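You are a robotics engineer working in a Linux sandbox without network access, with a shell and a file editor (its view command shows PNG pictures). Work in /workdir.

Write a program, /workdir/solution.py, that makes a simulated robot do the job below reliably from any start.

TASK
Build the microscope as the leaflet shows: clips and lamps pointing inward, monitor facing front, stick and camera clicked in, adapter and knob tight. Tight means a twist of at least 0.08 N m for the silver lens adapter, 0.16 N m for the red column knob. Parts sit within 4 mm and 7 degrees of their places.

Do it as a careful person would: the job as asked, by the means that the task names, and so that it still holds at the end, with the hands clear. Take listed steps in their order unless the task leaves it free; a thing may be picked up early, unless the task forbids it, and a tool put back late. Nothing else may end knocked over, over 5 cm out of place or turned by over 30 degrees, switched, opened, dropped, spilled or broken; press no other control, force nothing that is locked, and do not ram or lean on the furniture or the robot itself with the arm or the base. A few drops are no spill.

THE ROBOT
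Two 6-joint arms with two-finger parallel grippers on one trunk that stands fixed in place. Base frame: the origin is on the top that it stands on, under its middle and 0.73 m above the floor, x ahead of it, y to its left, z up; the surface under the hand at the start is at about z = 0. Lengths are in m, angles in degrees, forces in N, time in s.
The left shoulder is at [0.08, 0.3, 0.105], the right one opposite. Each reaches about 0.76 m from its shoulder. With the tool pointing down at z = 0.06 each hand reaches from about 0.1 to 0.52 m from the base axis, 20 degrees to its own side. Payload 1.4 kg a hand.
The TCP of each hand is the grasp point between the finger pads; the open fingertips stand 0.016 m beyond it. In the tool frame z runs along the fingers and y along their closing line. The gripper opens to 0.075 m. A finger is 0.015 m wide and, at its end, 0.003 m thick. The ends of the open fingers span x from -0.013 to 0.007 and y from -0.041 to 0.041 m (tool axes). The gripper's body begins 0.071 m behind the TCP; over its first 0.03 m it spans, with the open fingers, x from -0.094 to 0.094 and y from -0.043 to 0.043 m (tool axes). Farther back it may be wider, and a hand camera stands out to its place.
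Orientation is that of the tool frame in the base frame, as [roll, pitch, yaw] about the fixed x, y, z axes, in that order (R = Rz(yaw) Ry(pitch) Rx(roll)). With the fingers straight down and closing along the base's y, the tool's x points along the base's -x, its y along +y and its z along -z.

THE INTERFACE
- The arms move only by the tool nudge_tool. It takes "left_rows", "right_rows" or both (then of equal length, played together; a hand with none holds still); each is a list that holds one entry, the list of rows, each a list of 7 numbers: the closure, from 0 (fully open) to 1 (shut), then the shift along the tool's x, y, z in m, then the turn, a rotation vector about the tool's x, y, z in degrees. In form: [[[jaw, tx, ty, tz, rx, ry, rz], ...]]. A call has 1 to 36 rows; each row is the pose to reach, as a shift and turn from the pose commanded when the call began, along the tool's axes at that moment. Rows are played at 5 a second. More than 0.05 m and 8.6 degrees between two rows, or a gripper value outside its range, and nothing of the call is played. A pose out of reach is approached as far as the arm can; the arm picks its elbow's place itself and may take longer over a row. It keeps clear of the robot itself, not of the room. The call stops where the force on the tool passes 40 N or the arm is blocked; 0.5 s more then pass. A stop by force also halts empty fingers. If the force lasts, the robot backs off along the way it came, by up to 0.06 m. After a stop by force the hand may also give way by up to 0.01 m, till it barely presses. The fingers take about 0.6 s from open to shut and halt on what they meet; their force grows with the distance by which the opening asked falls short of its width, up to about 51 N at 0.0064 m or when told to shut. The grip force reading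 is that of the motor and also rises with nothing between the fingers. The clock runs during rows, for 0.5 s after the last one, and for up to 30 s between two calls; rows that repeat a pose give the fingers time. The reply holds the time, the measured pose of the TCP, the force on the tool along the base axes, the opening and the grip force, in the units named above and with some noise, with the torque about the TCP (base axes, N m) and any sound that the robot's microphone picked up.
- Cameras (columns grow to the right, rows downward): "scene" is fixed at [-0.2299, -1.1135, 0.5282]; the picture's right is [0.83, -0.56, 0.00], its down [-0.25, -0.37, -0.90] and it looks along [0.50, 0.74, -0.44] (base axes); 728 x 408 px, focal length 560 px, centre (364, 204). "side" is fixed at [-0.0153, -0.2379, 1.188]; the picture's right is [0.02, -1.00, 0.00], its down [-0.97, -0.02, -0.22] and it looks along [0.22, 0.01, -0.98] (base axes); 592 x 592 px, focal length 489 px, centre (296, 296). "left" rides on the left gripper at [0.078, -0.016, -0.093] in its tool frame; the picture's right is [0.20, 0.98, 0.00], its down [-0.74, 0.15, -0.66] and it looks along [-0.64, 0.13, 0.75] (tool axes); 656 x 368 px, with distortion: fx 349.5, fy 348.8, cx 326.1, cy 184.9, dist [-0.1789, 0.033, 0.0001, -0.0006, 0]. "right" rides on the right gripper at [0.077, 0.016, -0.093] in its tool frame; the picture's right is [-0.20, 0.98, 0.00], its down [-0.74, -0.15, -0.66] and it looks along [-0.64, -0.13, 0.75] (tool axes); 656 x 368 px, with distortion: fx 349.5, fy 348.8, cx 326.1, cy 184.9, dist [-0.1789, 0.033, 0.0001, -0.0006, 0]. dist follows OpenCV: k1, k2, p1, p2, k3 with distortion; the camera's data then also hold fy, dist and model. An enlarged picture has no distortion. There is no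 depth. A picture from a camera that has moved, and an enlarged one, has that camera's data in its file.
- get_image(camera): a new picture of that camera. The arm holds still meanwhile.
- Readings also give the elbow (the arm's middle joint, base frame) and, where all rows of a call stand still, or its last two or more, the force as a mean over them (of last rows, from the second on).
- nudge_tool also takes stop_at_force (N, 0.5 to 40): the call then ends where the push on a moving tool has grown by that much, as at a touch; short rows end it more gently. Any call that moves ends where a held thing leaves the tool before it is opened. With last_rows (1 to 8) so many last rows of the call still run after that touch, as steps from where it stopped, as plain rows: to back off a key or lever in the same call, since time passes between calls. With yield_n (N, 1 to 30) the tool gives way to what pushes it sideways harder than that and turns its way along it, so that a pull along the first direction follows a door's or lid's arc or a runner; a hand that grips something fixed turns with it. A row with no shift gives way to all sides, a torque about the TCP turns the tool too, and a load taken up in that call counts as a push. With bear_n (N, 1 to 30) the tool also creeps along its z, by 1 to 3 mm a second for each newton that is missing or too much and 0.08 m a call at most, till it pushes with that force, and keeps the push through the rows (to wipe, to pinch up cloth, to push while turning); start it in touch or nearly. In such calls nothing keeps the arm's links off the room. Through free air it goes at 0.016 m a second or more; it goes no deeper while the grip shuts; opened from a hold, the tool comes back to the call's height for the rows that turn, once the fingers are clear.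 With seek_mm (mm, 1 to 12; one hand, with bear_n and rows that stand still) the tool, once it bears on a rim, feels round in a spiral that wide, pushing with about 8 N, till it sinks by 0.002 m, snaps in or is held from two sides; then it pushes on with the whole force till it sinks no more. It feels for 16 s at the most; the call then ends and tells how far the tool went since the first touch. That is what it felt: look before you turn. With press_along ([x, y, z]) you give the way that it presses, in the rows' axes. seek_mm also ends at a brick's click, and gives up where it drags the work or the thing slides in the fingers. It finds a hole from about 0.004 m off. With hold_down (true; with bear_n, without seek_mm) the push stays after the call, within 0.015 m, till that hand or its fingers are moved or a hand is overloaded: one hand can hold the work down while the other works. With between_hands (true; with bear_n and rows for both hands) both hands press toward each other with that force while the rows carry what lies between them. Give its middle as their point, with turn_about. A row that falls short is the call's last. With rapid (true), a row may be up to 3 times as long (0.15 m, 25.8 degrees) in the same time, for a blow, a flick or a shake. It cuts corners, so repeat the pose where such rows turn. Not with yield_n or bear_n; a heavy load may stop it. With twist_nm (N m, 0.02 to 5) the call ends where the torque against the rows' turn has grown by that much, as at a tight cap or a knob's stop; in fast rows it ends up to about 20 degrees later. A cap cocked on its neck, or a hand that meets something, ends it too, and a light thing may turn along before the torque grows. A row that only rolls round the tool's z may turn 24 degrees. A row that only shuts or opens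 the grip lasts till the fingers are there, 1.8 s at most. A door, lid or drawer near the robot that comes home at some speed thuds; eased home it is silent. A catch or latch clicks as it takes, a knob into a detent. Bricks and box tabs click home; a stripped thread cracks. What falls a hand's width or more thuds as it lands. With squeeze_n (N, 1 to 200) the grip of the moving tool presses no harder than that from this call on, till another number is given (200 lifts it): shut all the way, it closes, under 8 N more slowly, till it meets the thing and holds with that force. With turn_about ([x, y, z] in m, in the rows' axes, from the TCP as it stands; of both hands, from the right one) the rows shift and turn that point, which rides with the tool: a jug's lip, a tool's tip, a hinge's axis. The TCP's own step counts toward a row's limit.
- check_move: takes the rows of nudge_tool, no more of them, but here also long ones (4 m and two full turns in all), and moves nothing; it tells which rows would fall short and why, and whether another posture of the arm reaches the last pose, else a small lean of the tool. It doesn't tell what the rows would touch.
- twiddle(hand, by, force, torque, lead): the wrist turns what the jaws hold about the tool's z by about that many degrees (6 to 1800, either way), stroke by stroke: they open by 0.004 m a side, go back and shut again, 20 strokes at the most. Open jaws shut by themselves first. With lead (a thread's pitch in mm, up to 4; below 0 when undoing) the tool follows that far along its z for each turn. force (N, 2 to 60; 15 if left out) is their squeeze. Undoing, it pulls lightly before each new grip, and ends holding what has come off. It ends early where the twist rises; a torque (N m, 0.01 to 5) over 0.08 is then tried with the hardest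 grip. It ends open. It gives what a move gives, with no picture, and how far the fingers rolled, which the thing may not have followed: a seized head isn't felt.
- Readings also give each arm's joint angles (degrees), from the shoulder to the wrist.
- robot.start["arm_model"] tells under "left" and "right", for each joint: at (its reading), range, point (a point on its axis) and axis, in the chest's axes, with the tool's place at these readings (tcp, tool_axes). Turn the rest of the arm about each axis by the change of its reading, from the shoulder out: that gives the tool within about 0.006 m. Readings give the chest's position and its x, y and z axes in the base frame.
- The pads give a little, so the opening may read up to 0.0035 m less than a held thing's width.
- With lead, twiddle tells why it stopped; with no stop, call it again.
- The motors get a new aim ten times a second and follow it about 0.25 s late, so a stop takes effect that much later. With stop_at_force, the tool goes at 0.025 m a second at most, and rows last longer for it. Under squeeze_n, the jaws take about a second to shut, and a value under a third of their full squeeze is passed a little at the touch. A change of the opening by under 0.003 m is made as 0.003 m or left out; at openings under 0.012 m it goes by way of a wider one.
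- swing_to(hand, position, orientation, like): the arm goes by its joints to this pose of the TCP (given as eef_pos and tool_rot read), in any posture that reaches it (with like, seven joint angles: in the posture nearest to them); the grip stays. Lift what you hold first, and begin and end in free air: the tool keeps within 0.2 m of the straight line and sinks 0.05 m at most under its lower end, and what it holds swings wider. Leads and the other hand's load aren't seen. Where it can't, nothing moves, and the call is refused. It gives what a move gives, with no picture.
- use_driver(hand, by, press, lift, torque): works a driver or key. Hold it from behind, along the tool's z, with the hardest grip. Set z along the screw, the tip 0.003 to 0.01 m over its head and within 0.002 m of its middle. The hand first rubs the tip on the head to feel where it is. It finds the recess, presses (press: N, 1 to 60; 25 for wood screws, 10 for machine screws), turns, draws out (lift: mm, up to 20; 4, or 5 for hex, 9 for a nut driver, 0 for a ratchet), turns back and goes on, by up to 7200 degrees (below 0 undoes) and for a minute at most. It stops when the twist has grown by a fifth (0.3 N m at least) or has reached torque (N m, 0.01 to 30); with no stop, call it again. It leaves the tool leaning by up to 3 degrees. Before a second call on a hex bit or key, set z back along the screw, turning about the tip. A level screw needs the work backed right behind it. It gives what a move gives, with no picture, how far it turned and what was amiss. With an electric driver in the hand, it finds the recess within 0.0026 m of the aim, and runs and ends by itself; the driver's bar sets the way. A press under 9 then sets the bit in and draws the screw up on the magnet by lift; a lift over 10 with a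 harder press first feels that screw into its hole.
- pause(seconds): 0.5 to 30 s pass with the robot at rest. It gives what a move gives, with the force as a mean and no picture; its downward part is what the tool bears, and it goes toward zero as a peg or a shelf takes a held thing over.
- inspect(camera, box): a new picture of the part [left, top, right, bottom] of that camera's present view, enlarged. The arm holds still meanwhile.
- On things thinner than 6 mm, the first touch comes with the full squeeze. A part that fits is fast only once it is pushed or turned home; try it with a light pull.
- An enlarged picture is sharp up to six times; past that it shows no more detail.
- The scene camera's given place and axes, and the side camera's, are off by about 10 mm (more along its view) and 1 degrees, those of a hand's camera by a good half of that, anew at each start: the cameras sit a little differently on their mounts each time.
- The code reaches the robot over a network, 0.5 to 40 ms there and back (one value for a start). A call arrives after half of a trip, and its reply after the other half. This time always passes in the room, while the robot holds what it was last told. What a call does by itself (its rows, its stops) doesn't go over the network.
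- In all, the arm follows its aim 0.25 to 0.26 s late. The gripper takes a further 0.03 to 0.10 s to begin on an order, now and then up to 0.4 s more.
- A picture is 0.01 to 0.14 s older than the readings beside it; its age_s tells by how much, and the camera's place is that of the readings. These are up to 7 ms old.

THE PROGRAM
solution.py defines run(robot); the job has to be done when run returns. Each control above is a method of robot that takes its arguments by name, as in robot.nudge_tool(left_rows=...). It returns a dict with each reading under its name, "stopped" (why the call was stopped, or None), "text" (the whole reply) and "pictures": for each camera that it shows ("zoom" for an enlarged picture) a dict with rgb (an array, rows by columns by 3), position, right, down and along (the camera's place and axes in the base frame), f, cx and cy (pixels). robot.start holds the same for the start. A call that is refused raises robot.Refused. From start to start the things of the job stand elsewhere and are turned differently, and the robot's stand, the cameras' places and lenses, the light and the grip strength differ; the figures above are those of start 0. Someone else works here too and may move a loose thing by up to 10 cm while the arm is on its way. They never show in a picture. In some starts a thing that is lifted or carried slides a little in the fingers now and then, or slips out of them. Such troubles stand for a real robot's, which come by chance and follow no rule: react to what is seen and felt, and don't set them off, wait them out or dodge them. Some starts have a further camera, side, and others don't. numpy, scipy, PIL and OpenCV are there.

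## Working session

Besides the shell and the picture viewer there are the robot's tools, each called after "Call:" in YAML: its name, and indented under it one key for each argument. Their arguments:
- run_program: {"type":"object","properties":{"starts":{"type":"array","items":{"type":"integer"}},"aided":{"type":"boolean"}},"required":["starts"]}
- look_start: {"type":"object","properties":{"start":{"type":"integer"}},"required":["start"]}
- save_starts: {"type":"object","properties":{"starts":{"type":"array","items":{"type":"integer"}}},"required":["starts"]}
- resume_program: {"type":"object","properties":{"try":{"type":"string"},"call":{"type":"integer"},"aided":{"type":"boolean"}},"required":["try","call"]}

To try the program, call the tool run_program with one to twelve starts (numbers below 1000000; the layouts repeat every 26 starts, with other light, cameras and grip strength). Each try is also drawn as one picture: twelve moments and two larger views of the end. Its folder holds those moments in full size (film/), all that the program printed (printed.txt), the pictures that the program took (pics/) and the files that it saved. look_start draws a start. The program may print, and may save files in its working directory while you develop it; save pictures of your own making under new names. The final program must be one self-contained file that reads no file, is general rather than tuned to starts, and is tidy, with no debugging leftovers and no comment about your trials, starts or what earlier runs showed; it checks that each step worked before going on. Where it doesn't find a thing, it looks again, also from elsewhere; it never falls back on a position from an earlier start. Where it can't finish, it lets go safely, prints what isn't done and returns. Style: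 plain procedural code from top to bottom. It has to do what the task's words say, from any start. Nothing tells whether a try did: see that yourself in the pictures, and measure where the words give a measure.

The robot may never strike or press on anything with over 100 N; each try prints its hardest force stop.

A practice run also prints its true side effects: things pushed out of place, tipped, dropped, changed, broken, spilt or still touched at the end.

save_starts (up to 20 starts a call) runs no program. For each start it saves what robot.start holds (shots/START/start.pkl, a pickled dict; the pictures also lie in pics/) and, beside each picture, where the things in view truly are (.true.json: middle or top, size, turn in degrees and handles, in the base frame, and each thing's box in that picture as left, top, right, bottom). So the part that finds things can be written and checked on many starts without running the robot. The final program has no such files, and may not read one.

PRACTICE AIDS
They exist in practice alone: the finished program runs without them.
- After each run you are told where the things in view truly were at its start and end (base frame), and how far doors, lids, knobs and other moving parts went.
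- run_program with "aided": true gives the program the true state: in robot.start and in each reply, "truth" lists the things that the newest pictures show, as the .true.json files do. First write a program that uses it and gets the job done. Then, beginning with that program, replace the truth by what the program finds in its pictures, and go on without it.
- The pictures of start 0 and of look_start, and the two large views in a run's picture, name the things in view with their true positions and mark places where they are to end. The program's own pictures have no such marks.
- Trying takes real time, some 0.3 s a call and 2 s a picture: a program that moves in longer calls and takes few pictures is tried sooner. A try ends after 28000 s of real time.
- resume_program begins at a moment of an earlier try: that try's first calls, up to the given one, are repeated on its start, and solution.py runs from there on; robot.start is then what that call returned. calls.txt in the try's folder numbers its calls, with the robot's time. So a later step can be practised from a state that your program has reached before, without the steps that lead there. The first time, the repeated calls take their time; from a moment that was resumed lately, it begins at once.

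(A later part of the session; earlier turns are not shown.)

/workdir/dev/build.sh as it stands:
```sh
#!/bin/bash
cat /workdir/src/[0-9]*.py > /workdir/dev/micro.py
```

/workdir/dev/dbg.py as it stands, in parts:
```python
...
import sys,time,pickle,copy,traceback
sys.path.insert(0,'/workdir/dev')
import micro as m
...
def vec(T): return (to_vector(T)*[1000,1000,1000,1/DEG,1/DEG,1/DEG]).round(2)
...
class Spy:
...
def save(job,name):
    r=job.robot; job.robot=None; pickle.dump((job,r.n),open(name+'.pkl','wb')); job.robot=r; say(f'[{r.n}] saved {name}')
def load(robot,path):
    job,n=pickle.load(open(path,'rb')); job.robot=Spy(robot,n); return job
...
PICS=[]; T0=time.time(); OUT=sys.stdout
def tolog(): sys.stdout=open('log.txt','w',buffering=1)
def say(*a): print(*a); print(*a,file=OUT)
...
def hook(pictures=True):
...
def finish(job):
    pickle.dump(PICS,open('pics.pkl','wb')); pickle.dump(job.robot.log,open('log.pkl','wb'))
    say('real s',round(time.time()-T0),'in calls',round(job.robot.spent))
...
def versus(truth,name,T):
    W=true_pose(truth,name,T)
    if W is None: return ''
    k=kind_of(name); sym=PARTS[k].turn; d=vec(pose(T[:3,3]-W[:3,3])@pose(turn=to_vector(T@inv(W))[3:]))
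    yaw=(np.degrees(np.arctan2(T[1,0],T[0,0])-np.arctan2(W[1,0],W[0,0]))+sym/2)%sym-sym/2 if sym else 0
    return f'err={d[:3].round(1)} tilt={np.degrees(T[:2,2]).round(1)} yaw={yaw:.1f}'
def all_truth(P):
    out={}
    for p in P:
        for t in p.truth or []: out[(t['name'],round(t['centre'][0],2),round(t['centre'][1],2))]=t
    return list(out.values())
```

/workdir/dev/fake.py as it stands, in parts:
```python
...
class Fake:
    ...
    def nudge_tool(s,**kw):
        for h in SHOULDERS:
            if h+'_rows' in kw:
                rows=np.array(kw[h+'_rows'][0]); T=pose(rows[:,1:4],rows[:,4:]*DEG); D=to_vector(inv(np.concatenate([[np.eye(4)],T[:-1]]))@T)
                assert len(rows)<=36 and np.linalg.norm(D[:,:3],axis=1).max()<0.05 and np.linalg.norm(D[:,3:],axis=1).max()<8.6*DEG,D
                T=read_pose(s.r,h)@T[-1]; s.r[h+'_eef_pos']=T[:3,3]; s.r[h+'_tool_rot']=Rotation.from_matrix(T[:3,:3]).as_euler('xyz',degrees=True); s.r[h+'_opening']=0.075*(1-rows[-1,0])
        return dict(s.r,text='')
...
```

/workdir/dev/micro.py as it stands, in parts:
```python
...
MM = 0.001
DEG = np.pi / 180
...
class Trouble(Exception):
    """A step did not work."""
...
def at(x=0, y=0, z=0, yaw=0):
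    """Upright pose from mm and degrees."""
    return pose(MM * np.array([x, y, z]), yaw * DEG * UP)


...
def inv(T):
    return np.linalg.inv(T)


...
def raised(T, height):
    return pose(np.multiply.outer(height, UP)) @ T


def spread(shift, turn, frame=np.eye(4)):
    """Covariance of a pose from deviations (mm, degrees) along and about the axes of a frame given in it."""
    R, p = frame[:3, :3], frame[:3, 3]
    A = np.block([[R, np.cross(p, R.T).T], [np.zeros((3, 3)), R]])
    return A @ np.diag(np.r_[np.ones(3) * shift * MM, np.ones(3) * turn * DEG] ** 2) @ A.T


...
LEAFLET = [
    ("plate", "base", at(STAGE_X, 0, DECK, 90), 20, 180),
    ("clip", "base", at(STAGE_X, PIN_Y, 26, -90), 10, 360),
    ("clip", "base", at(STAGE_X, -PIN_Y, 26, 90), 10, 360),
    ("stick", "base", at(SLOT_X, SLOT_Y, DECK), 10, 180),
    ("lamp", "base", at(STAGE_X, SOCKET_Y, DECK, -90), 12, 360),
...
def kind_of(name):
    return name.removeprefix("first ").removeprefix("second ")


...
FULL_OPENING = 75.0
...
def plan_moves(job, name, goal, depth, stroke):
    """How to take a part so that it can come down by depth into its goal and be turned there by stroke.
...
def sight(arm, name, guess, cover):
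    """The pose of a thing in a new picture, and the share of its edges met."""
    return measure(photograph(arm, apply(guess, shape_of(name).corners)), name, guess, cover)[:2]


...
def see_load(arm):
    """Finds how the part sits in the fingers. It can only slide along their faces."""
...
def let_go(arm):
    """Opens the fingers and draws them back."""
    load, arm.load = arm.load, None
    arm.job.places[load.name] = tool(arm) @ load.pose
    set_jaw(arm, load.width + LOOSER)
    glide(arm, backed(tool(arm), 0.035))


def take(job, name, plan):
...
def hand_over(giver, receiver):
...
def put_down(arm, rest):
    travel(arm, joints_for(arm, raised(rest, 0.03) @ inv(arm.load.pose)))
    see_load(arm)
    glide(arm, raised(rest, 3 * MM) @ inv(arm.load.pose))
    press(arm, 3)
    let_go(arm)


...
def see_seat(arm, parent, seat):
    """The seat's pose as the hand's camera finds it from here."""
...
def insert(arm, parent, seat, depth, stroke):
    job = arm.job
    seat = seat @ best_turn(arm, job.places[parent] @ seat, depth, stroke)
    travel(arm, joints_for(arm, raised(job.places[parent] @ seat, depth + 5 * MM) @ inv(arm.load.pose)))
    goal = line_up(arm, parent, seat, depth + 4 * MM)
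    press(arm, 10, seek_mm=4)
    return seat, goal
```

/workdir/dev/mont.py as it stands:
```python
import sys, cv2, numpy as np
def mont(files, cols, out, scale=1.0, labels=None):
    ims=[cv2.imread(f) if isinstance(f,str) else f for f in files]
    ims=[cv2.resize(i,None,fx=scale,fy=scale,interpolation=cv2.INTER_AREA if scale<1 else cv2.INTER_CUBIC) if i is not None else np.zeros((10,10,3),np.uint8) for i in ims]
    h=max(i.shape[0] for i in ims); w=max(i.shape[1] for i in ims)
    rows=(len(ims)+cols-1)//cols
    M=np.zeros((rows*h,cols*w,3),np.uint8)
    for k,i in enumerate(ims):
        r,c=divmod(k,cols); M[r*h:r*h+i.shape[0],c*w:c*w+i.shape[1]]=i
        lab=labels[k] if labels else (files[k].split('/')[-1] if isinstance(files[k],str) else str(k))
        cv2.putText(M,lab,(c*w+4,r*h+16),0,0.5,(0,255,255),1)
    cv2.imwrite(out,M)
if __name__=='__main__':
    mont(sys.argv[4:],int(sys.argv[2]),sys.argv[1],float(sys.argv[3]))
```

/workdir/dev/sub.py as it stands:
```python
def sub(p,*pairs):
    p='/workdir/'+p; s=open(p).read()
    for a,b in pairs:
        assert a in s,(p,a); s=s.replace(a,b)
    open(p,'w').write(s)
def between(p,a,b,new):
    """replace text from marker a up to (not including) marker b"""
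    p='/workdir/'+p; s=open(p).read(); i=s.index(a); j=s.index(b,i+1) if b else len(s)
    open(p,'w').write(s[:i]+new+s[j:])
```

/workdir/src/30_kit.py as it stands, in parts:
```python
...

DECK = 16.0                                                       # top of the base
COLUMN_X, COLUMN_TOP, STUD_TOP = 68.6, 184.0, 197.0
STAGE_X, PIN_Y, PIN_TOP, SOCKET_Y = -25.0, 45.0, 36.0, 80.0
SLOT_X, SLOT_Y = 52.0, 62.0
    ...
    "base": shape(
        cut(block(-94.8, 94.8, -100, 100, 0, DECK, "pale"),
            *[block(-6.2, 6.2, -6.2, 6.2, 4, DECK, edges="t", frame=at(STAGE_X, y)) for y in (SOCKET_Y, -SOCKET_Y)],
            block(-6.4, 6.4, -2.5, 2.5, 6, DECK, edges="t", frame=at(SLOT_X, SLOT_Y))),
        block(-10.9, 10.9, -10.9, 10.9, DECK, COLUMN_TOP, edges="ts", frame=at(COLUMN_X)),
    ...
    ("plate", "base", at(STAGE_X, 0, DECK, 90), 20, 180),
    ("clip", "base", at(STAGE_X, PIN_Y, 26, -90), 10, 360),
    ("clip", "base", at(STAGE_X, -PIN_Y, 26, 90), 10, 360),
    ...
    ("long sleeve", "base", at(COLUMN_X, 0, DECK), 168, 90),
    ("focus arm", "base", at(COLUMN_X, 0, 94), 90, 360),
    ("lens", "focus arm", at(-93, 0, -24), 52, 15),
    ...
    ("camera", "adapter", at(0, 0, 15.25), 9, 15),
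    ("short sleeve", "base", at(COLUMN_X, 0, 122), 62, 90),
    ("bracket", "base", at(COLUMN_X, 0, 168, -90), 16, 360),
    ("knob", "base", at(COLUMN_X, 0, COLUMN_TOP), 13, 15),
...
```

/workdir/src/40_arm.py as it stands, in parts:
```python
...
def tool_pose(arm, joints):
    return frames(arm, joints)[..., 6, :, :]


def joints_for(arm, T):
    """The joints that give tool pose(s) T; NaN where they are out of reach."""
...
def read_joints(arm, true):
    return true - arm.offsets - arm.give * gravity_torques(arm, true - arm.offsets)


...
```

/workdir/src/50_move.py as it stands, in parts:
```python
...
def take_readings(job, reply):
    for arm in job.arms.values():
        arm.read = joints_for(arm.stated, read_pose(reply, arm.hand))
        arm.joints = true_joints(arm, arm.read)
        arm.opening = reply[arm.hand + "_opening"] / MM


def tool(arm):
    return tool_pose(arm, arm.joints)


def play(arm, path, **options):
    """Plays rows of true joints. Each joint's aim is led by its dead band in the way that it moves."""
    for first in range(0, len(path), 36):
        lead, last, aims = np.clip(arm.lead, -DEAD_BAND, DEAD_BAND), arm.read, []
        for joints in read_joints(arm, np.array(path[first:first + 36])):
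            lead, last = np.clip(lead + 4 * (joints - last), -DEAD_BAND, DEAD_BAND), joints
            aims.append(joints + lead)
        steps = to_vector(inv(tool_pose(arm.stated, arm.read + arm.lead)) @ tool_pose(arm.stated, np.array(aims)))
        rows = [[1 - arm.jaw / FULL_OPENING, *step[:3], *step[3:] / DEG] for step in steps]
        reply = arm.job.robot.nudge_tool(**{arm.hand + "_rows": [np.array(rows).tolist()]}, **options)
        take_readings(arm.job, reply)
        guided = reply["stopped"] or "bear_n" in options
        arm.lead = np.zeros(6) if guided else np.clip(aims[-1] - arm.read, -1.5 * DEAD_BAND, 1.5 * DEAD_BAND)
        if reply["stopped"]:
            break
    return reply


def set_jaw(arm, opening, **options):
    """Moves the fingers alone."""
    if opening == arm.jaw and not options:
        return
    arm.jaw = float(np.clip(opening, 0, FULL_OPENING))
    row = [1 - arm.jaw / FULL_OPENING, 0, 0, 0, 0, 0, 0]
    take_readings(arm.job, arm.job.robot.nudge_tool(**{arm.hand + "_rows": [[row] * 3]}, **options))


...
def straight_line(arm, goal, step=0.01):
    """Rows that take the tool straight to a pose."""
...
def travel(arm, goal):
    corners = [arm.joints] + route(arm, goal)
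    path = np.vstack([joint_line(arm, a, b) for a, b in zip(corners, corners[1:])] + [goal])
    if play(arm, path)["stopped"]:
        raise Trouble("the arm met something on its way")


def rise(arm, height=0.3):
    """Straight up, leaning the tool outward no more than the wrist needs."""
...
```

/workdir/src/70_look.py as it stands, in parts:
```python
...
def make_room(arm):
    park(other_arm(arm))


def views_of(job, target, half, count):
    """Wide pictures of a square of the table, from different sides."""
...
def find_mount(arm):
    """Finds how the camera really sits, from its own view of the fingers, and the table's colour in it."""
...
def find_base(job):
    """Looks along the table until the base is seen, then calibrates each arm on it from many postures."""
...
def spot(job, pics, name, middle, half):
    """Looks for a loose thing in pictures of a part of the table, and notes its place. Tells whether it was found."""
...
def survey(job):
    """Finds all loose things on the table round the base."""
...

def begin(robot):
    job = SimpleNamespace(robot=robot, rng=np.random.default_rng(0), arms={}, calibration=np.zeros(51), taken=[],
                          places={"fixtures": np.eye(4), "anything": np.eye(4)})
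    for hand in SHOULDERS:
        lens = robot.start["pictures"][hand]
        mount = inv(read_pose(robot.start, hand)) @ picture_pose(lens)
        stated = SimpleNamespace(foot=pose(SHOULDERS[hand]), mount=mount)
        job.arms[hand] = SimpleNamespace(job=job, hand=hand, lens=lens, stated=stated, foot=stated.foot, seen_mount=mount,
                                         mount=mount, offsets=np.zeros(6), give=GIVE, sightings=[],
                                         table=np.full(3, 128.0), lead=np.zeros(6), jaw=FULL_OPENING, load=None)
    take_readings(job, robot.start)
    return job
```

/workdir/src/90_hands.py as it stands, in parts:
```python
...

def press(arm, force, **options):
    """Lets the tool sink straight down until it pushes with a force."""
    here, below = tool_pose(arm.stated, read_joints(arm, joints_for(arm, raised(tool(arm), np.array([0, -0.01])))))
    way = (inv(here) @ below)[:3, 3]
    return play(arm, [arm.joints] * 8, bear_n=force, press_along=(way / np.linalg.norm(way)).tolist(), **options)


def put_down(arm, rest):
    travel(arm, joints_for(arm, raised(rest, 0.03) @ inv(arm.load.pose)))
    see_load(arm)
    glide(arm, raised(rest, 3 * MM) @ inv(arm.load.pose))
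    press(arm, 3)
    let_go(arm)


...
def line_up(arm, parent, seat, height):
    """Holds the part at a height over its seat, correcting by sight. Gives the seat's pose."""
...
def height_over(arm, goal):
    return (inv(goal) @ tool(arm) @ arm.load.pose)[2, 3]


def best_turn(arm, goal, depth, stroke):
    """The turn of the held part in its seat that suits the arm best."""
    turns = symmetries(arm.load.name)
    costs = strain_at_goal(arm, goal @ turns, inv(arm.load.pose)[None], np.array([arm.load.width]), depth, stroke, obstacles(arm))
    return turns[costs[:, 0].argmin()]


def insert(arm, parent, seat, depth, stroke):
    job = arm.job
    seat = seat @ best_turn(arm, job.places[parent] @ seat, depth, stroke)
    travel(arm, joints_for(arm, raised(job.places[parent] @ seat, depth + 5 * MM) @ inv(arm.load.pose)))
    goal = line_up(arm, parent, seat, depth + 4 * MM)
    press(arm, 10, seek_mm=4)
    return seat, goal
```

Call:
run_program:
  starts: [0,20]
  aided: true

```text
start 0: the program ran to its end; ended at 251 s after 110 calls; force stops 0; side effects: none; picture: runs/012_start0/film.png
truly, at the start (base frame, m): blue stage plate middle [0.241, -0.112, 0.005], turned -90.0 degrees; stage clip middle [0.267, -0.005, 0.007], turned -101.0 degrees; spot lamp middle [0.328, -0.021, 0.051], turned -1.0 degrees; stage clip middle [0.163, -0.121, 0.007], turned -60.0 degrees; spot lamp middle [0.327, -0.081, 0.051], turned -1.0 degrees; long column sleeve middle [0.4, -0.169, 0.039], turned -115.0 degrees; short column sleeve middle [0.404, -0.058, 0.023], turned -120.0 degrees; focus arm middle [0.263, -0.52, 0.014], turned -96.0 degrees; zoom lens middle [0.191, -0.606, 0.046], turned -68.0 degrees; grey monitor bracket middle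 [0.483, -0.525, 0.011], turned -105.0 degrees; small monitor middle [0.437, -0.751, 0.045], turned -110.0 degrees; red memory stick middle [0.315, -0.139, 0.031], turned -91.0 degrees; silver lens adapter middle [0.248, -0.691, 0.012], turned -97.0 degrees; blue camera middle [0.295, -0.603, 0.021], turned -63.0 degrees; red column knob middle [0.381, -0.621, 0.009], turned -113.0 degrees; white dock middle [0.36, 0.295, 0.026], turned -90.0 degrees
truly, at the end (base frame, m): blue stage plate middle [0.241, -0.112, 0.005], turned -90.0 degrees; stage clip middle [0.267, -0.005, 0.007], turned -101.0 degrees; spot lamp middle [0.328, -0.021, 0.051], turned -1.0 degrees; stage clip middle [0.163, -0.121, 0.007], turned -60.0 degrees; spot lamp middle [0.327, -0.081, 0.051], turned -1.0 degrees; long column sleeve middle [0.4, -0.169, 0.039], turned -115.0 degrees; short column sleeve middle [0.404, -0.058, 0.023], turned -120.0 degrees; focus arm middle [0.263, -0.52, 0.014], turned -96.0 degrees; zoom lens middle [0.191, -0.606, 0.046], turned -68.0 degrees; grey monitor bracket middle [0.483, -0.525, 0.011], turned -105.0 degrees; small monitor middle [0.437, -0.751, 0.045], turned -110.0 degrees; red memory stick middle [0.315, -0.139, 0.031], turned -91.0 degrees; silver lens adapter middle [0.248, -0.691, 0.012], turned -97.0 degrees; blue camera middle [0.295, -0.603, 0.021], turned -63.0 degrees; red column knob middle [0.381, -0.621, 0.009], turned -113.0 degrees; wooden monitor holder middle [0.437, -0.751, 0.009], turned -110.0 degrees
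base [ 265.32 -319.68    0.      0.      0.     -0.03]
[110] saved surveyed
real s 211 in calls 171

start 20: the program ran to its end; ended at 250 s after 109 calls; force stops 0; side effects: none; picture: runs/012_start20/film.png
truly, at the start (base frame, m): blue stage plate middle [0.222, 0.127, 0.005], turned -63.0 degrees; stage clip middle [0.202, 0.25, 0.007], turned -125.0 degrees; spot lamp middle [0.342, 0.242, 0.051], turned 5.0 degrees; stage clip middle [0.396, 0.116, 0.007], turned -90.0 degrees; spot lamp middle [0.347, 0.183, 0.051], turned 5.0 degrees; long column sleeve middle [0.455, 0.085, 0.039], turned -73.0 degrees; short column sleeve middle [0.445, 0.152, 0.023], turned -62.0 degrees; focus arm middle [0.273, -0.249, 0.014], turned -109.0 degrees; zoom lens middle [0.197, -0.34, 0.046], turned -78.0 degrees; grey monitor bracket middle [0.406, -0.3, 0.011], turned -96.0 degrees; small monitor middle [0.574, -0.4, 0.045], turned -80.0 degrees; red memory stick middle [0.341, 0.124, 0.031], turned -85.0 degrees; silver lens adapter middle [0.257, -0.417, 0.012], turned -109.0 degrees; blue camera middle [0.262, -0.336, 0.021], turned -92.0 degrees; red column knob middle [0.377, -0.452, 0.009], turned -64.0 degrees; black divider middle [0.397, 0.402, 0.036], turned 0.0 degrees
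truly, at the end (base frame, m): blue stage plate middle [0.222, 0.127, 0.005], turned -63.0 degrees; stage clip middle [0.202, 0.25, 0.007], turned -125.0 degrees; spot lamp middle [0.342, 0.242, 0.051], turned 5.0 degrees; stage clip middle [0.396, 0.116, 0.007], turned -90.0 degrees; spot lamp middle [0.347, 0.183, 0.051], turned 5.0 degrees; long column sleeve middle [0.455, 0.085, 0.039], turned -73.0 degrees; short column sleeve middle [0.445, 0.152, 0.023], turned -62.0 degrees; focus arm middle [0.273, -0.249, 0.014], turned -109.0 degrees; zoom lens middle [0.197, -0.34, 0.046], turned -78.0 degrees; grey monitor bracket middle [0.406, -0.3, 0.011], turned -96.0 degrees; small monitor middle [0.574, -0.4, 0.045], turned -80.0 degrees; red memory stick middle [0.341, 0.124, 0.031], turned -85.0 degrees; silver lens adapter middle [0.257, -0.417, 0.012], turned -109.0 degrees; blue camera middle [0.262, -0.336, 0.021], turned -92.0 degrees; red column knob middle [0.377, -0.452, 0.009], turned -64.0 degrees; red scrap tray middle [0.2, -0.73, 0.012], turned -90.0 degrees
base [314.48 -69.53   0.     0.     0.    -0.17]
[109] saved surveyed
real s 212 in calls 169
```

```bash
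cd /workdir; tail -24 runs/012_start0/log.txt; tail -24 runs/012_start20/log.txt; tail -3 runs/012_start0/calls.txt
```

```text
   [76] r base 0.70 d=[-0.2 -0.4 -0.3  0.  -0.2 -0. ] 
base [ 265.32 -319.68    0.      0.      0.     -0.03]
fixtures [0. 0. 0. 0. 0. 0.] 
base [ 265.32 -319.68    0.      0.      0.     -0.03] 
surroundings [ 265.32 -319.68    0.      0.      0.     -0.03] 
holder [317.54 -82.71  -1.35   0.11  -0.01  -1.39] 
stick [ 316.08 -142.73   16.53    0.11   -0.01   -1.39] err=[ 1.1 -3.7 -1.5] tilt=[-0.  -0.1] yaw=-0.4
first lamp [317.54 -82.75  16.65   0.11  -0.01  -1.39] err=[ 1.  -1.9 -1.4] tilt=[-0.  -0.1] yaw=-0.4
second lamp [318.99 -22.77  16.76   0.11  -0.01  -1.39] err=[ 1.5 -2.  -1.2] tilt=[-0.  -0.1] yaw=-0.4
stand [ 431.31 -748.59   -0.21   -0.     -0.06  -20.44] 
monitor [ 431.31 -748.59    4.79   -0.     -0.06  -20.44] err=[-5.7  2.4 -0.2] tilt=[-0.1  0. ] yaw=-0.4
plate [ 241.17 -112.11   -2.8    -0.14   -0.1   -90.51] err=[ 0.2 -0.1 -2.8] tilt=[0.  0.2] yaw=-0.5
knob [ 380.01 -622.84   -0.5     0.03   -0.04    0.06] err=[-1.  -1.8 -0.5] tilt=[-0. -0.] yaw=0.0
focus arm [ 312.69 -525.71   -1.68    0.04   -0.09   -5.83] err=[ 0.3 -0.5 -1.7] tilt=[-0.1 -0. ] yaw=0.2
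bracket [ 498.92 -461.37   -1.26    0.33    0.28 -105.01] err=[-0.8  1.3 -1.3] tilt=[-0.1 -0.4] yaw=-0.0
camera [ 293.93 -603.58   -0.58   -0.01    0.11    0.05] err=[-1.1 -0.6 -0.6] tilt=[0.1 0. ] yaw=0.0
lens [ 191.56 -604.81   -0.59    0.04    0.05   -5.57] err=[ 0.6  1.2 -0.6] tilt=[ 0. -0.] yaw=0.0
long sleeve [ 399.75 -168.85   -2.18    0.03   -0.15  -24.35] err=[-0.2  0.2 -2.2] tilt=[-0.1  0. ] yaw=0.7
short sleeve [405.99 -59.57  -1.03   0.08  -0.03 -30.56] err=[ 2.  -1.6 -1. ] tilt=[-0.1 -0.1] yaw=-0.6
adapter [ 247.42 -690.41   -0.34   -0.04    0.02   -4.38] err=[-0.6  0.6 -0.3] tilt=[0. 0.] yaw=0.0
first clip [ 159.67 -112.39   -0.78    0.     -0.03  -61.09] err=[ 2.4 -1.3 -0.8] tilt=[-0.  0.] yaw=-1.1
second clip [ 271.09    6.96   -0.33   -0.01    0.01 -103.05] err=[ 1.9  0.8 -0.3] tilt=[ 0. -0.] yaw=-2.0
[110] saved surveyed
real s 211 in calls 171
   [75] r base 0.66 d=[-0.4 -2.4 -0.5 -0.2  0.  -0.1] 
base [314.48 -69.53   0.     0.     0.    -0.17]
fixtures [0. 0. 0. 0. 0. 0.] 
base [314.48 -69.53   0.     0.     0.    -0.17] 
surroundings [314.48 -69.53   0.     0.     0.    -0.17] 
holder [337.06 182.86  -0.51   0.02   0.03   4.83] 
stick [342.12 123.07  17.47   0.02   0.03   4.83] err=[ 1.1 -0.9 -0.5] tilt=[ 0. -0.] yaw=-0.2
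first lamp [337.07 182.86  17.49   0.02   0.03   4.83] err=[ 0.5  0.8 -0.5] tilt=[ 0. -0.] yaw=-0.2
second lamp [332.01 242.64  17.52   0.02   0.03   4.83] err=[ 0.5  1.6 -0.5] tilt=[ 0. -0.] yaw=-0.2
stand [ 568.58 -400.89    0.11    0.09    0.06   10.2 ] 
monitor [ 568.59 -400.89    5.11    0.09    0.06   10.2 ] err=[-5.4 -0.9  0.1] tilt=[ 0.1 -0.1] yaw=0.2
plate [223.06 128.04  -1.81   0.34   0.04 -62.91] err=[ 1.1  1.  -1.8] tilt=[-0.1 -0.3] yaw=0.1
knob [ 376.37 -453.82   -0.12    0.02   -0.01   -0.17] err=[-0.6 -1.8 -0.1] tilt=[-0. -0.] yaw=0.0
focus arm [ 319.85 -264.77   -2.09    0.09   -0.18  -19.56] err=[-0.1  0.4 -2.1] tilt=[-0.2 -0.1] yaw=-0.6
bracket [ 413.27 -235.31   -0.73    0.21   -0.18  -96.48] err=[ 0.5  0.5 -0.7] tilt=[-0.2 -0. ] yaw=-0.5
camera [ 262.93 -336.1    -0.27    0.1    -0.11   -0.19] err=[ 0.9 -0.1 -0.3] tilt=[-0.1 -0.1] yaw=0.0
lens [ 197.62 -339.01   -0.62    0.05   -0.02   -2.62] err=[ 0.6  1.  -0.6] tilt=[-0. -0.] yaw=0.0
long sleeve [454.25  84.74  -0.7   -0.04   0.01  14.81] err=[-0.8 -0.3 -0.7] tilt=[0. 0.] yaw=-2.2
short sleeve [444.65 153.8   -0.93  -0.07  -0.13  27.2 ] err=[-0.4  1.8 -0.9] tilt=[-0.1  0. ] yaw=-0.8
adapter [ 256.84 -417.77   -0.05   -0.01    0.01   -0.17] err=[-0.2 -0.8 -0. ] tilt=[0. 0.] yaw=0.0
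first clip [ 208.02  258.01   -0.27   -0.02   -0.01 -126.58] err=[-0.5 -1.3 -0.3] tilt=[0. 0.] yaw=-1.6
second clip [396.76 128.11  -0.41  -0.01  -0.03 -93.2 ] err=[ 0.8  0.7 -0.4] tilt=[-0.  0.] yaw=-3.2
[109] saved surveyed
real s 212 in calls 169
108 249.1 s inspect
109 251.2 s nudge_tool
110 251.2 s inspect
```

```bash
cd /workdir; cat > src/95_build.py <<'E'
# ---------------------------------------------------------------------------------------------------
# The build
# ---------------------------------------------------------------------------------------------------

def fetch(job, kind, goal, depth, stroke):
    """Gets a part of this kind into a hand that can put it in. Gives that arm."""
    for _ in range(4):
        names = [name for name in job.places if kind_of(name) == kind and name not in job.done]
        plan, name = min(((plan_moves(job, name, goal, depth, stroke), name) for name in names), key=lambda p: p[0].cost)
        if np.isinf(plan.cost):
            break
        take(job, name, plan)
        if plan.rest is not None:
            put_down(plan.arm, plan.rest)
        elif plan.receiver:
            hand_over(plan.arm, plan.receiver)
            return plan.receiver.arm
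        else:
            return plan.arm
    raise Trouble(f"no grasp leads the {kind} to its seat")
E
cd dev; sh build.sh; cat >> dbg.py <<'E'
def state(arm,tag=''):
    r=arm.job.robot.last; h=arm.hand
    print(f'   [{arm.job.robot.n}] {tag} {h[0]} tool',vec(tool(arm))[:3],'q',(arm.joints/DEG).round(0),'F',r[h+'_contact_force'],'M',r[h+'_wrist_torque'],'open',round(arm.opening,1),'t',r['time_s'])
def snap(job,tag,cam='scene',box=None):
    r=job.robot.inspect(camera=cam,box=box)['pictures']['zoom'] if box else job.robot.get_image(camera=cam)['pictures'][cam]
    cv2.imwrite(f'fits/{job.robot.n:04d}_{tag}.jpg',np.asarray(r['rgb'])[...,::-1])
def trace(*names):
    for n in names:
        def wrap(f,n=n):
            def g(*a,**k):
                t=time.time(); r=f(*a,**k); arm=next((x for x in a if hasattr(x,'hand')),None)
                if arm: state(arm,n)
                return r
            return g
        setattr(m,n,wrap(getattr(m,n)))
def words(p):
    tilt=lambda g:np.degrees(np.arctan2(g[2,0],-g[2,2]))
    return f'{p.cost:.2f} {p.arm.hand[0]}{-tilt(p.grip):+.0f}'+(f'>{p.receiver.arm.hand[0]}{-tilt(p.receiver.grip):+.0f}' if p.receiver else '')+('_' if p.rest is not None else '')
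E
cat > /workdir/solution.py <<'E'
import sys; sys.path.insert(0,'/workdir/dev')
from dbg import *
def run(robot):
    hook(); tolog(); job=load(robot,'/workdir/runs/012_start0/surveyed.pkl'); job.done=[]
    trace('travel','glide','press','set_jaw')
    try:
        for kind,parent,seat,depth,turn in LEAFLET[:3]:
            print('=====',kind)
            arm=m.fetch(job,kind,job.places[parent]@seat,depth*MM,0); name=arm.load.name
            seat,goal=m.insert(arm,parent,seat,depth*MM,0)
            print(job.robot.last['text'][:600])
            m.see_load(arm); goal=m.see_seat(arm,parent,seat); say(kind,'off',vec(inv(goal)@tool(arm)@arm.load.pose))
            m.let_go(arm); job.done.append(name)
            T,s=m.sight(arm,name,job.places[name],spread(1.5,1)); say(kind,'after',round(s,2),vec(inv(m.see_seat(arm,parent,seat))@T),versus(job.robot.truth,name,job.places[parent]@seat))
            job.places[name]=job.places[parent]@seat
            save(job,name.replace(' ','_'))
    except Exception: traceback.print_exc(file=OUT)
    finish(job)
E
```

```text
(no output)
```

Call:
resume_program:
  try: "012_start0"
  call: 110
  aided: true

```text
start 0: the program ran to its end; ended at 331 s after 40 calls; force stops 0; side effects: none; picture: runs/013_start0/film.png
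truly, at the start (base frame, m): blue stage plate middle [0.241, -0.112, 0.005], turned -90.0 degrees; stage clip middle [0.267, -0.005, 0.007], turned -101.0 degrees; spot lamp middle [0.328, -0.021, 0.051], turned -1.0 degrees; stage clip middle [0.163, -0.121, 0.007], turned -60.0 degrees; spot lamp middle [0.327, -0.081, 0.051], turned -1.0 degrees; long column sleeve middle [0.4, -0.169, 0.039], turned -115.0 degrees; short column sleeve middle [0.404, -0.058, 0.023], turned -120.0 degrees; focus arm middle [0.263, -0.52, 0.014], turned -96.0 degrees; zoom lens middle [0.191, -0.606, 0.046], turned -68.0 degrees; grey monitor bracket middle [0.483, -0.525, 0.011], turned -105.0 degrees; small monitor middle [0.437, -0.751, 0.045], turned -110.0 degrees; red memory stick middle [0.315, -0.139, 0.031], turned -91.0 degrees; silver lens adapter middle [0.248, -0.691, 0.012], turned -97.0 degrees; blue camera middle [0.295, -0.603, 0.021], turned -63.0 degrees; red column knob middle [0.381, -0.621, 0.009], turned -113.0 degrees; white dock middle [0.36, 0.295, 0.026], turned -90.0 degrees
truly, at the end (base frame, m): blue stage plate middle [0.24, -0.32, 0.025], turned 90.0 degrees; stage clip middle [0.267, -0.005, 0.007], turned -101.0 degrees; spot lamp middle [0.328, -0.021, 0.051], turned -1.0 degrees; stage clip middle [0.232, -0.173, 0.007], turned -69.0 degrees; spot lamp middle [0.327, -0.081, 0.051], turned -1.0 degrees; long column sleeve middle [0.4, -0.169, 0.039], turned -115.0 degrees; short column sleeve middle [0.404, -0.058, 0.023], turned -120.0 degrees; focus arm middle [0.263, -0.52, 0.014], turned -96.0 degrees; zoom lens middle [0.191, -0.606, 0.046], turned -68.0 degrees; grey monitor bracket middle [0.483, -0.525, 0.011], turned -105.0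 degrees; small monitor middle [0.437, -0.751, 0.045], turned -110.0 degrees; red memory stick middle [0.315, -0.139, 0.031], turned -91.0 degrees; silver lens adapter middle [0.248, -0.691, 0.012], turned -97.0 degrees; blue camera middle [0.295, -0.603, 0.021], turned -63.0 degrees; red column knob middle [0.381, -0.621, 0.009], turned -113.0 degrees; wooden lamp holder middle [0.316, -0.081, 0.009], turned -91.0 degrees
plate off [ 1.11 -0.36 -0.76  0.24 -0.52  0.5 ]
plate after 0.85 [ 1.04  0.19 -0.73  0.12 -0.19  0.25] err=[ 0.3  0.3 -4. ] tilt=[0. 0.] yaw=-0.0
[144] saved plate
Traceback (most recent call last):
  File "solution.py", line 9, in run
    arm=m.fetch(job,kind,job.places[parent]@seat,depth*MM,0); name=arm.load.name
  File "/workdir/dev/micro.py", line 1362, in fetch
    take(job, name, plan)
    ~~~~^^^^^^^^^^^^^^^^^
  File "/workdir/dev/micro.py", line 1273, in take
    come_in(arm, name, plan.place, plan.grip, plan.width, spread((4, 4, 1.5), (0.5, 0.5, 4)))
    ~~~~~~~^^^^^^^^^^^^^^^^^^^^^^^^^^^^^^^^^^^^^^^^^^^^^^^^^^^^^^^^^^^^^^^^^^^^^^^^^^^^^^^^^^
  File "/workdir/dev/micro.py", line 1236, in come_in
    raise Trouble(f"the {name} is not where it was")
micro.Trouble: the first clip is not where it was
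real s 265 in calls 88
```

```bash
cd /workdir/runs/013_start0; cat log.txt; ls fits; cat ../../dev/mont.py
```

```text
===== plate
   [111] set_jaw r tool [ 283.26 -646.99  239.03] q [-57.  -3.   3. -37.  14. 107.] F [0.5, -2.1, 1.0] M [0.08, -0.02, 0.03] open 71.4 t 252.8
   [113] travel r tool [ 238.8  -116.59  115.58] q [ 52.   6.  10. -15.  -0. -37.] F [1.6, 0.7, 1.1] M [-0.02, -0.03, -0.03] open 71.4 t 262.9
   [114] r plate 0.78 d=[ 0.8  0.9 -1.4  0.1 -0.   0.1] err=[-0.7  0.7 -4.2] tilt=[0.1 0.1] yaw=-0.5
   [115] glide r tool [ 238.53 -113.79   50.85] q [ 52.   8.  22. -30.  -0. -37.] F [1.8, 0.0, 1.0] M [-0.07, -0.02, -0.02] open 71.4 t 265.1
   [116] r plate 0.74 d=[ 0.6 -0.6 -0.2  0.1 -0.3 -0. ] err=[-0.1  1.3 -4.4] tilt=[ 0.2 -0.2] yaw=-0.5
   [122] glide r tool [ 240.6  -112.65   18.17] q [ 52.  11.  27. -38.  -0. -38.] F [2.1, 0.9, 0.5] M [-0.01, 0.04, 0.0] open 71.4 t 270.2
   [123] set_jaw r tool [ 241.1  -113.04   18.08] q [ 52.  11.  27. -38.  -0. -38.] F [-1.2, -1.3, 0.1] M [-0.03, 0.02, 0.01] open 54.8 t 271.6
   [124] r plate 0.73 d=[-0.8 -0.2 -4.7 -0.  -0.2 -0.1] err=[ 1.2  0.2 -4.3] tilt=[ 0.2 -0.3] yaw=-0.6
   [125] glide r tool [ 240.47 -113.4    46.28] q [ 52.   9.  23. -31.  -0. -38.] F [0.4, -1.7, -2.9] M [0.04, -0.01, 0.02] open 54.8 t 273.7
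   [126] r plate 0.68 d=[ 0.  -0.4  0.1 -0.1  0.  -0.1] err=[ 0.6 -0.3 -4. ] tilt=[0.5 0.1] yaw=-0.6
   [128] travel r tool [ 240.2  -316.63   60.63] q [-18. -16.  43. -26.  -1.  72.] F [-1.4, -1.4, -1.6] M [0.0, 0.01, 0.01] open 54.8 t 288.2
   [129] r plate 0.81 d=[-0.4  0.4 -0.5  0.2  0.   0. ] err=[ 0.5  0.9 -4.2] tilt=[ 0.  -0.6] yaw=-0.3
   [130] r base 0.52 d=[ 0.6 -0.   0.1 -0.1  0.   0. ] 
   [135] glide r tool [ 240.36 -318.88   62.65] q [-18. -16.  42. -25.   0.  72.] F [0.0, -0.7, -2.2] M [-0.04, -0.06, 0.01] open 54.8 t 292.4
   [136] r plate 0.81 d=[-0.1  0.2  0.2  0.1  0.1 -0.1] err=[ 0.4  0.4 -4. ] tilt=[0.2 0.1] yaw=-0.1
   [137] r base 0.50 d=[ 0.5  0.3  0.2 -0.   0.   0. ] 
   [138] nudge_tool None ['the right tool went since the first touch: [-0.0005, -0.0008, 0.0005]']
   [138] press r tool [ 240.08 -321.22   38.34] q [-21. -14.  47. -32.  -3.  68.] F [-2.2, -1.1, 9.9] M [0.12, 0.17, 0.19] open 54.8 t 311.9
time_s: 311.9
left_eef_pos: [0.1735, 0.6145, 0.3224]
left_tool_rot: [176.7, 64.1, -113.3]
left_contact_force: [0.1, 0.8, 0.3]
left_mean force: [0.44, 0.29, 0.6]
left_wrist_torque: [-0.01, 0.04, 0.01]
left_opening: 0.0
left_gripper_force: 34.8
left_joint angles: [-69.7, -23.4, 0.0, 98.9, 40.4, 90.6, -1.3]
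left_elbow: [0.0311, 0.2201, 0.3469]
right_eef_pos: [0.2366, -0.3204, 0.0402]
right_tool_rot: [-178.6, -1.5, 92.5]
right_contact_force: [-2.2, -1.1, 9.9]
right_mean force: [-1.02, -0.25, 8.77]
right_wrist_torque: [0.12, 0.17, 0.19]
right_opening: 0.0548
right_gripper_force: 50.7
right_joint an
   [139] r plate 0.82 d=[ 0.9  0.3 -0.5  0.1 -3.7 -0.1] err=[ 0.4 -0.6 -4.8] tilt=[-0.3  0.7] yaw=0.4
   [140] r base 0.49 d=[ 0.5 -0.9 -0.  -0.2 -0.1 -0.1] 
plate off [ 1.11 -0.36 -0.76  0.24 -0.52  0.5 ]
   [141] set_jaw r tool [ 244.4  -326.3    32.82] q [-21. -13.  47. -34.  -2.  69.] F [0.2, -0.6, 6.2] M [0.01, 0.15, 0.04] open 65.9 t 313.8
   [142] glide r tool [ 241.04 -328.69   61.89] q [-21. -15.  42. -26.  -1.  69.] F [-2.4, -0.8, -2.3] M [0.05, -0.02, 0.02] open 65.9 t 315.1
   [143] r plate 0.85 d=[-0.6  0.   0.3 -0.2  0.4 -0.2] err=[ 0.5 -1.  -4.5] tilt=[-0.1  0.3] yaw=0.2
   [144] r base 0.56 d=[-0.1 -0.3  0.2 -0.2  0.  -0. ] 
plate after 0.85 [ 1.04  0.19 -0.73  0.12 -0.19  0.25] err=[ 0.3  0.3 -4. ] tilt=[0. 0.] yaw=-0.0
[144] saved plate
===== clip
   [145] set_jaw r tool [ 241.23 -329.28   62.77] q [-21. -15.  42. -26.  -0.  69.] F [-1.9, -0.4, -1.9] M [0.05, -0.06, -0.02] open 30.9 t 317.6
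   [147] travel r tool [ 160.1  -117.32  112.61] q [ 70.  -6.  23. -15.  -0. -49.] F [0.9, -0.7, 0.3] M [0.05, 0.04, -0.08] open 30.9 t 328.7
   [148] r first clip 0.56 d=[-1.5 -0.8 -0.5  0.1 -0.   2. ] err=[ 0.9 -0.3 -1.3] tilt=[-0.1 -0. ] yaw=0.9
   [149] glide r tool [ 159.05 -115.77   48.24] q [ 71.  -4.  36. -31.   0. -50.] F [1.1, 0.0, 1.9] M [-0.02, 0.03, 0.0] open 30.9 t 330.9
   [150] r first clip 0.00 d=[ 0. -0. -0. -0. -0. -0.] err=[-67.7  48.9  -1.3] tilt=[-0.1 -0. ] yaw=9.9
real s 265 in calls 88
0114_plate.jpg
0116_plate.jpg
0124_plate.jpg
0126_plate.jpg
0129_plate.jpg
0130_base.jpg
0136_plate.jpg
0137_base.jpg
0139_plate.jpg
0140_base.jpg
0143_plate.jpg
0144_base.jpg
0148_first_clip.jpg
0150_first_clip.jpg
import sys, cv2, numpy as np
def mont(files, cols, out, scale=1.0, labels=None):
    ims=[cv2.imread(f) if isinstance(f,str) else f for f in files]
    ims=[cv2.resize(i,None,fx=scale,fy=scale,interpolation=cv2.INTER_AREA if scale<1 else cv2.INTER_CUBIC) if i is not None else np.zeros((10,10,3),np.uint8) for i in ims]
    h=max(i.shape[0] for i in ims); w=max(i.shape[1] for i in ims)
    rows=(len(ims)+cols-1)//cols
    M=np.zeros((rows*h,cols*w,3),np.uint8)
    for k,i in enumerate(ims):
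        r,c=divmod(k,cols); M[r*h:r*h+i.shape[0],c*w:c*w+i.shape[1]]=i
        lab=labels[k] if labels else (files[k].split('/')[-1] if isinstance(files[k],str) else str(k))
        cv2.putText(M,lab,(c*w+4,r*h+16),0,0.5,(0,255,255),1)
    cv2.imwrite(out,M)
if __name__=='__main__':
    mont(sys.argv[4:],int(sys.argv[2]),sys.argv[1],float(sys.argv[3]))
```

```bash
cd /workdir/runs/013_start0; python3 ../../dev/mont.py /workdir/tmp/a.jpg 2 0.8 fits/0116* fits/0124* fits/0130* fits/0140* fits/0143* fits/0144*; python3 -c "
import cv2; print(cv2.imread('/workdir/tmp/a.jpg').shape)"
```

```text
(894, 1050, 3)
```

View /workdir/tmp/a.jpg

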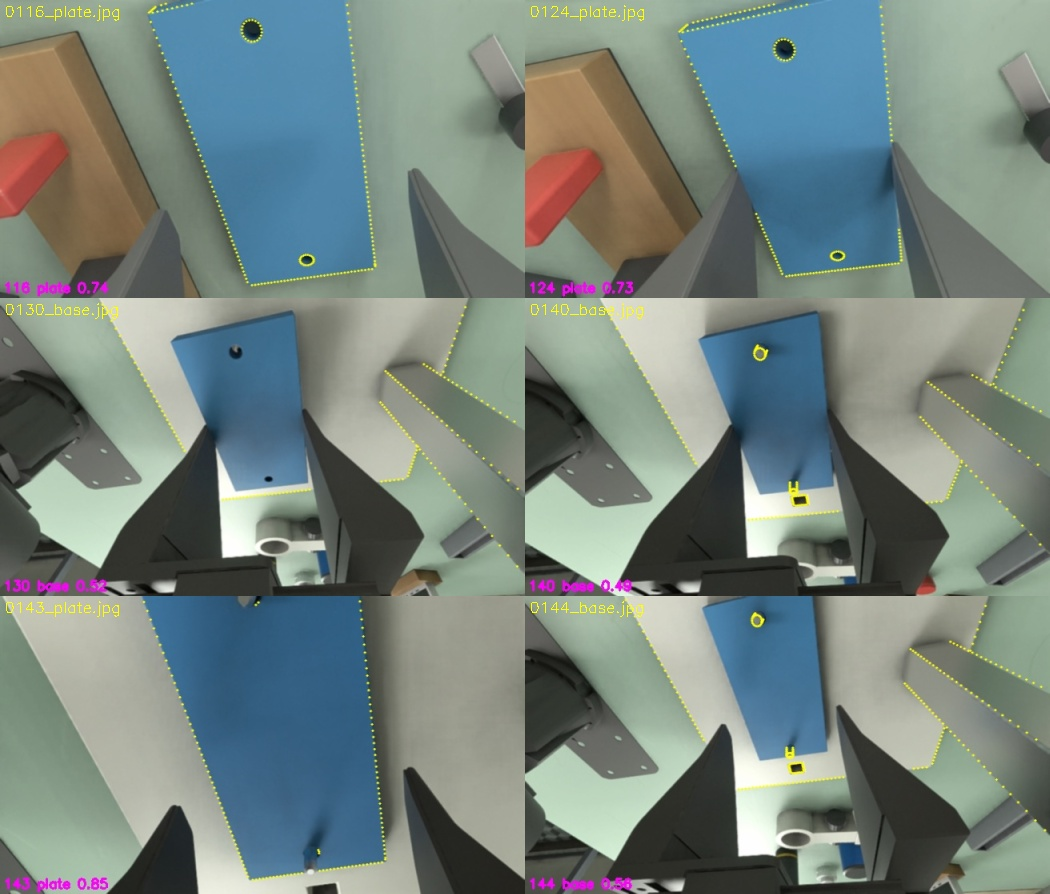

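```bash
cd /workdir; python3 - <<'E'
import sys; sys.path.insert(0,'dev')
from sub import *
sub('src/30_kit.py',
("DECK = 16.0 ","DECK = 20.0 "),
("68.6, 184.0, 197.0","68.6, 188.0, 201.0"),("-25.0, 45.0, 36.0, 80.0","-25.0, 45.0, 40.0, 80.0"),
("-100, 100, 0, DECK,","-100, 100, 4, DECK,"),("6.2, 4, DECK","6.2, 8, DECK"),("2.5, 6, DECK","2.5, 10, DECK"),
("PIN_Y, 26,","PIN_Y, 30,"),("at(COLUMN_X, 0, 94)","at(COLUMN_X, 0, 98)"),("at(COLUMN_X, 0, 122)","at(COLUMN_X, 0, 126)"),("0, 168, -90)","0, 172, -90)"))
between('src/90_hands.py','def press(','def put_down(','''def press(arm, force, rows=8, **options):
    """Lets the tool sink straight down until it pushes with a force."""
    here, below = tool_pose(arm.stated, read_joints(arm, joints_for(arm, raised(tool(arm), np.array([0, -0.01])))))
    way = (inv(here) @ below)[:3, 3]
    row = [1 - arm.jaw / FULL_OPENING, 0, 0, 0, 0, 0, 0]
    send(arm, [row] * rows, bear_n=force, press_along=(way / np.linalg.norm(way)).tolist(), **options)
    arm.lead = np.zeros(6)


''')
between('src/90_hands.py','def insert(',None,'''def insert(arm, parent, seat, depth, stroke):
    job = arm.job
    seat = seat @ best_turn(arm, job.places[parent] @ seat, depth, stroke)
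    travel(arm, joints_for(arm, raised(job.places[parent] @ seat, depth + 5 * MM) @ inv(arm.load.pose)))
    goal = line_up(arm, parent, seat, depth + 4 * MM)
    press(arm, 5)
    if height_over(arm, goal) > depth - 4 * MM:
        press(arm, 10, seek_mm=4)
    if height_over(arm, goal) > 20 * MM:
        play(arm, straight_line(arm, raised(tool(arm), 8 * MM - height_over(arm, goal)), 0.005), stop_at_force=20)
    press(arm, 8)
    return seat, goal
''')
sub('src/50_move.py',
('''def play(arm,''','''def send(arm, rows, **options):
    reply = arm.job.robot.nudge_tool(**{arm.hand + "_rows": [np.array(rows).tolist()]}, **options)
    take_readings(arm.job, reply)
    return reply


def play(arm,'''),
('''        reply = arm.job.robot.nudge_tool(**{arm.hand + "_rows": [np.array(rows).tolist()]}, **options)
        take_readings(arm.job, reply)
''','''        reply = send(arm, rows, **options)
'''),
('''    take_readings(arm.job, arm.job.robot.nudge_tool(**{arm.hand + "_rows": [[row] * 3]}, **options))''','''    send(arm, [row] * 3, **options)'''))
sub('src/70_look.py',("taken=[],","taken=[], done=[],"),
("def begin(robot):",'''def find_again(job, name):
    """Looks for a loose thing round its last place, and then farther afield."""
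    last = job.places.pop(name)[:3, 3] * (1, 1, 0)
    job.places["loose parts"] = job.places["base"]
    pics = []
    for half, shifts in ((0.13, [(0, 0)]), (0.25, product((-0.1, 0.1), repeat=2))):
        for shift in shifts:
            pics += views_of(job, last + (*shift, 0), 0.15, 3)
        if spot(job, pics, name, last[:2], (half, half)):
            del job.places["loose parts"]
            return
    raise Trouble(f"the {name} was not found again")


def begin(robot):'''))
sub('src/95_build.py',("""        take(job, name, plan)
        if plan.rest""","""        try:
            take(job, name, plan)
        except Trouble:
            rise(plan.arm, 0.2)
            find_again(job, name)
            continue
        if plan.rest"""))
E
cd dev; sh build.sh; cat >> dbg.py <<'E'
def steps(job,first,last):
    for i,(kind,parent,seat,depth,turn) in list(enumerate(LEAFLET))[first:last]:
        print('=====',kind); stroke=45 if kind in('adapter','knob') else 0
        arm=m.fetch(job,kind,job.places[parent]@seat,depth*MM,stroke); name=arm.load.name
        save(job,f'held{i}')
        seat,goal=m.insert(arm,parent,seat,depth*MM,stroke)
        m.see_load(arm); goal=m.see_seat(arm,parent,seat); say(kind,'off',vec(inv(goal)@tool(arm)@arm.load.pose))
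        m.let_go(arm); job.done.append(name)
        T,s=m.sight(arm,name,job.places[name],spread(1.5,1)); say(kind,'after',round(s,2),vec(inv(m.see_seat(arm,parent,seat))@T),versus(job.robot.truth,name,job.places[parent]@seat))
        job.places[name]=job.places[parent]@seat
        save(job,f'done{i}')
def opening(job):
    for arm in job.arms.values(): rise(arm)
    for arm in job.arms.values():
        make_room(arm); find_mount(arm)
    find_base(job); say('base',vec(job.places['base']))
    m.QUIET=True; survey(job); m.QUIET=False
    truth=all_truth(PICS)
    for n,T in job.places.items(): print(n,vec(T),versus(truth,n,T))
    save(job,'surveyed')
E
cat > /workdir/solution.py <<'E'
import sys; sys.path.insert(0,'/workdir/dev')
from dbg import *
def run(robot):
    hook(); tolog(); job=begin(Spy(robot))
    try:
        opening(job); trace('travel','glide','press','set_jaw')
        steps(job,0,9)
    except Exception: traceback.print_exc(file=OUT)
    finish(job)
E
```

```text
(no output)
```

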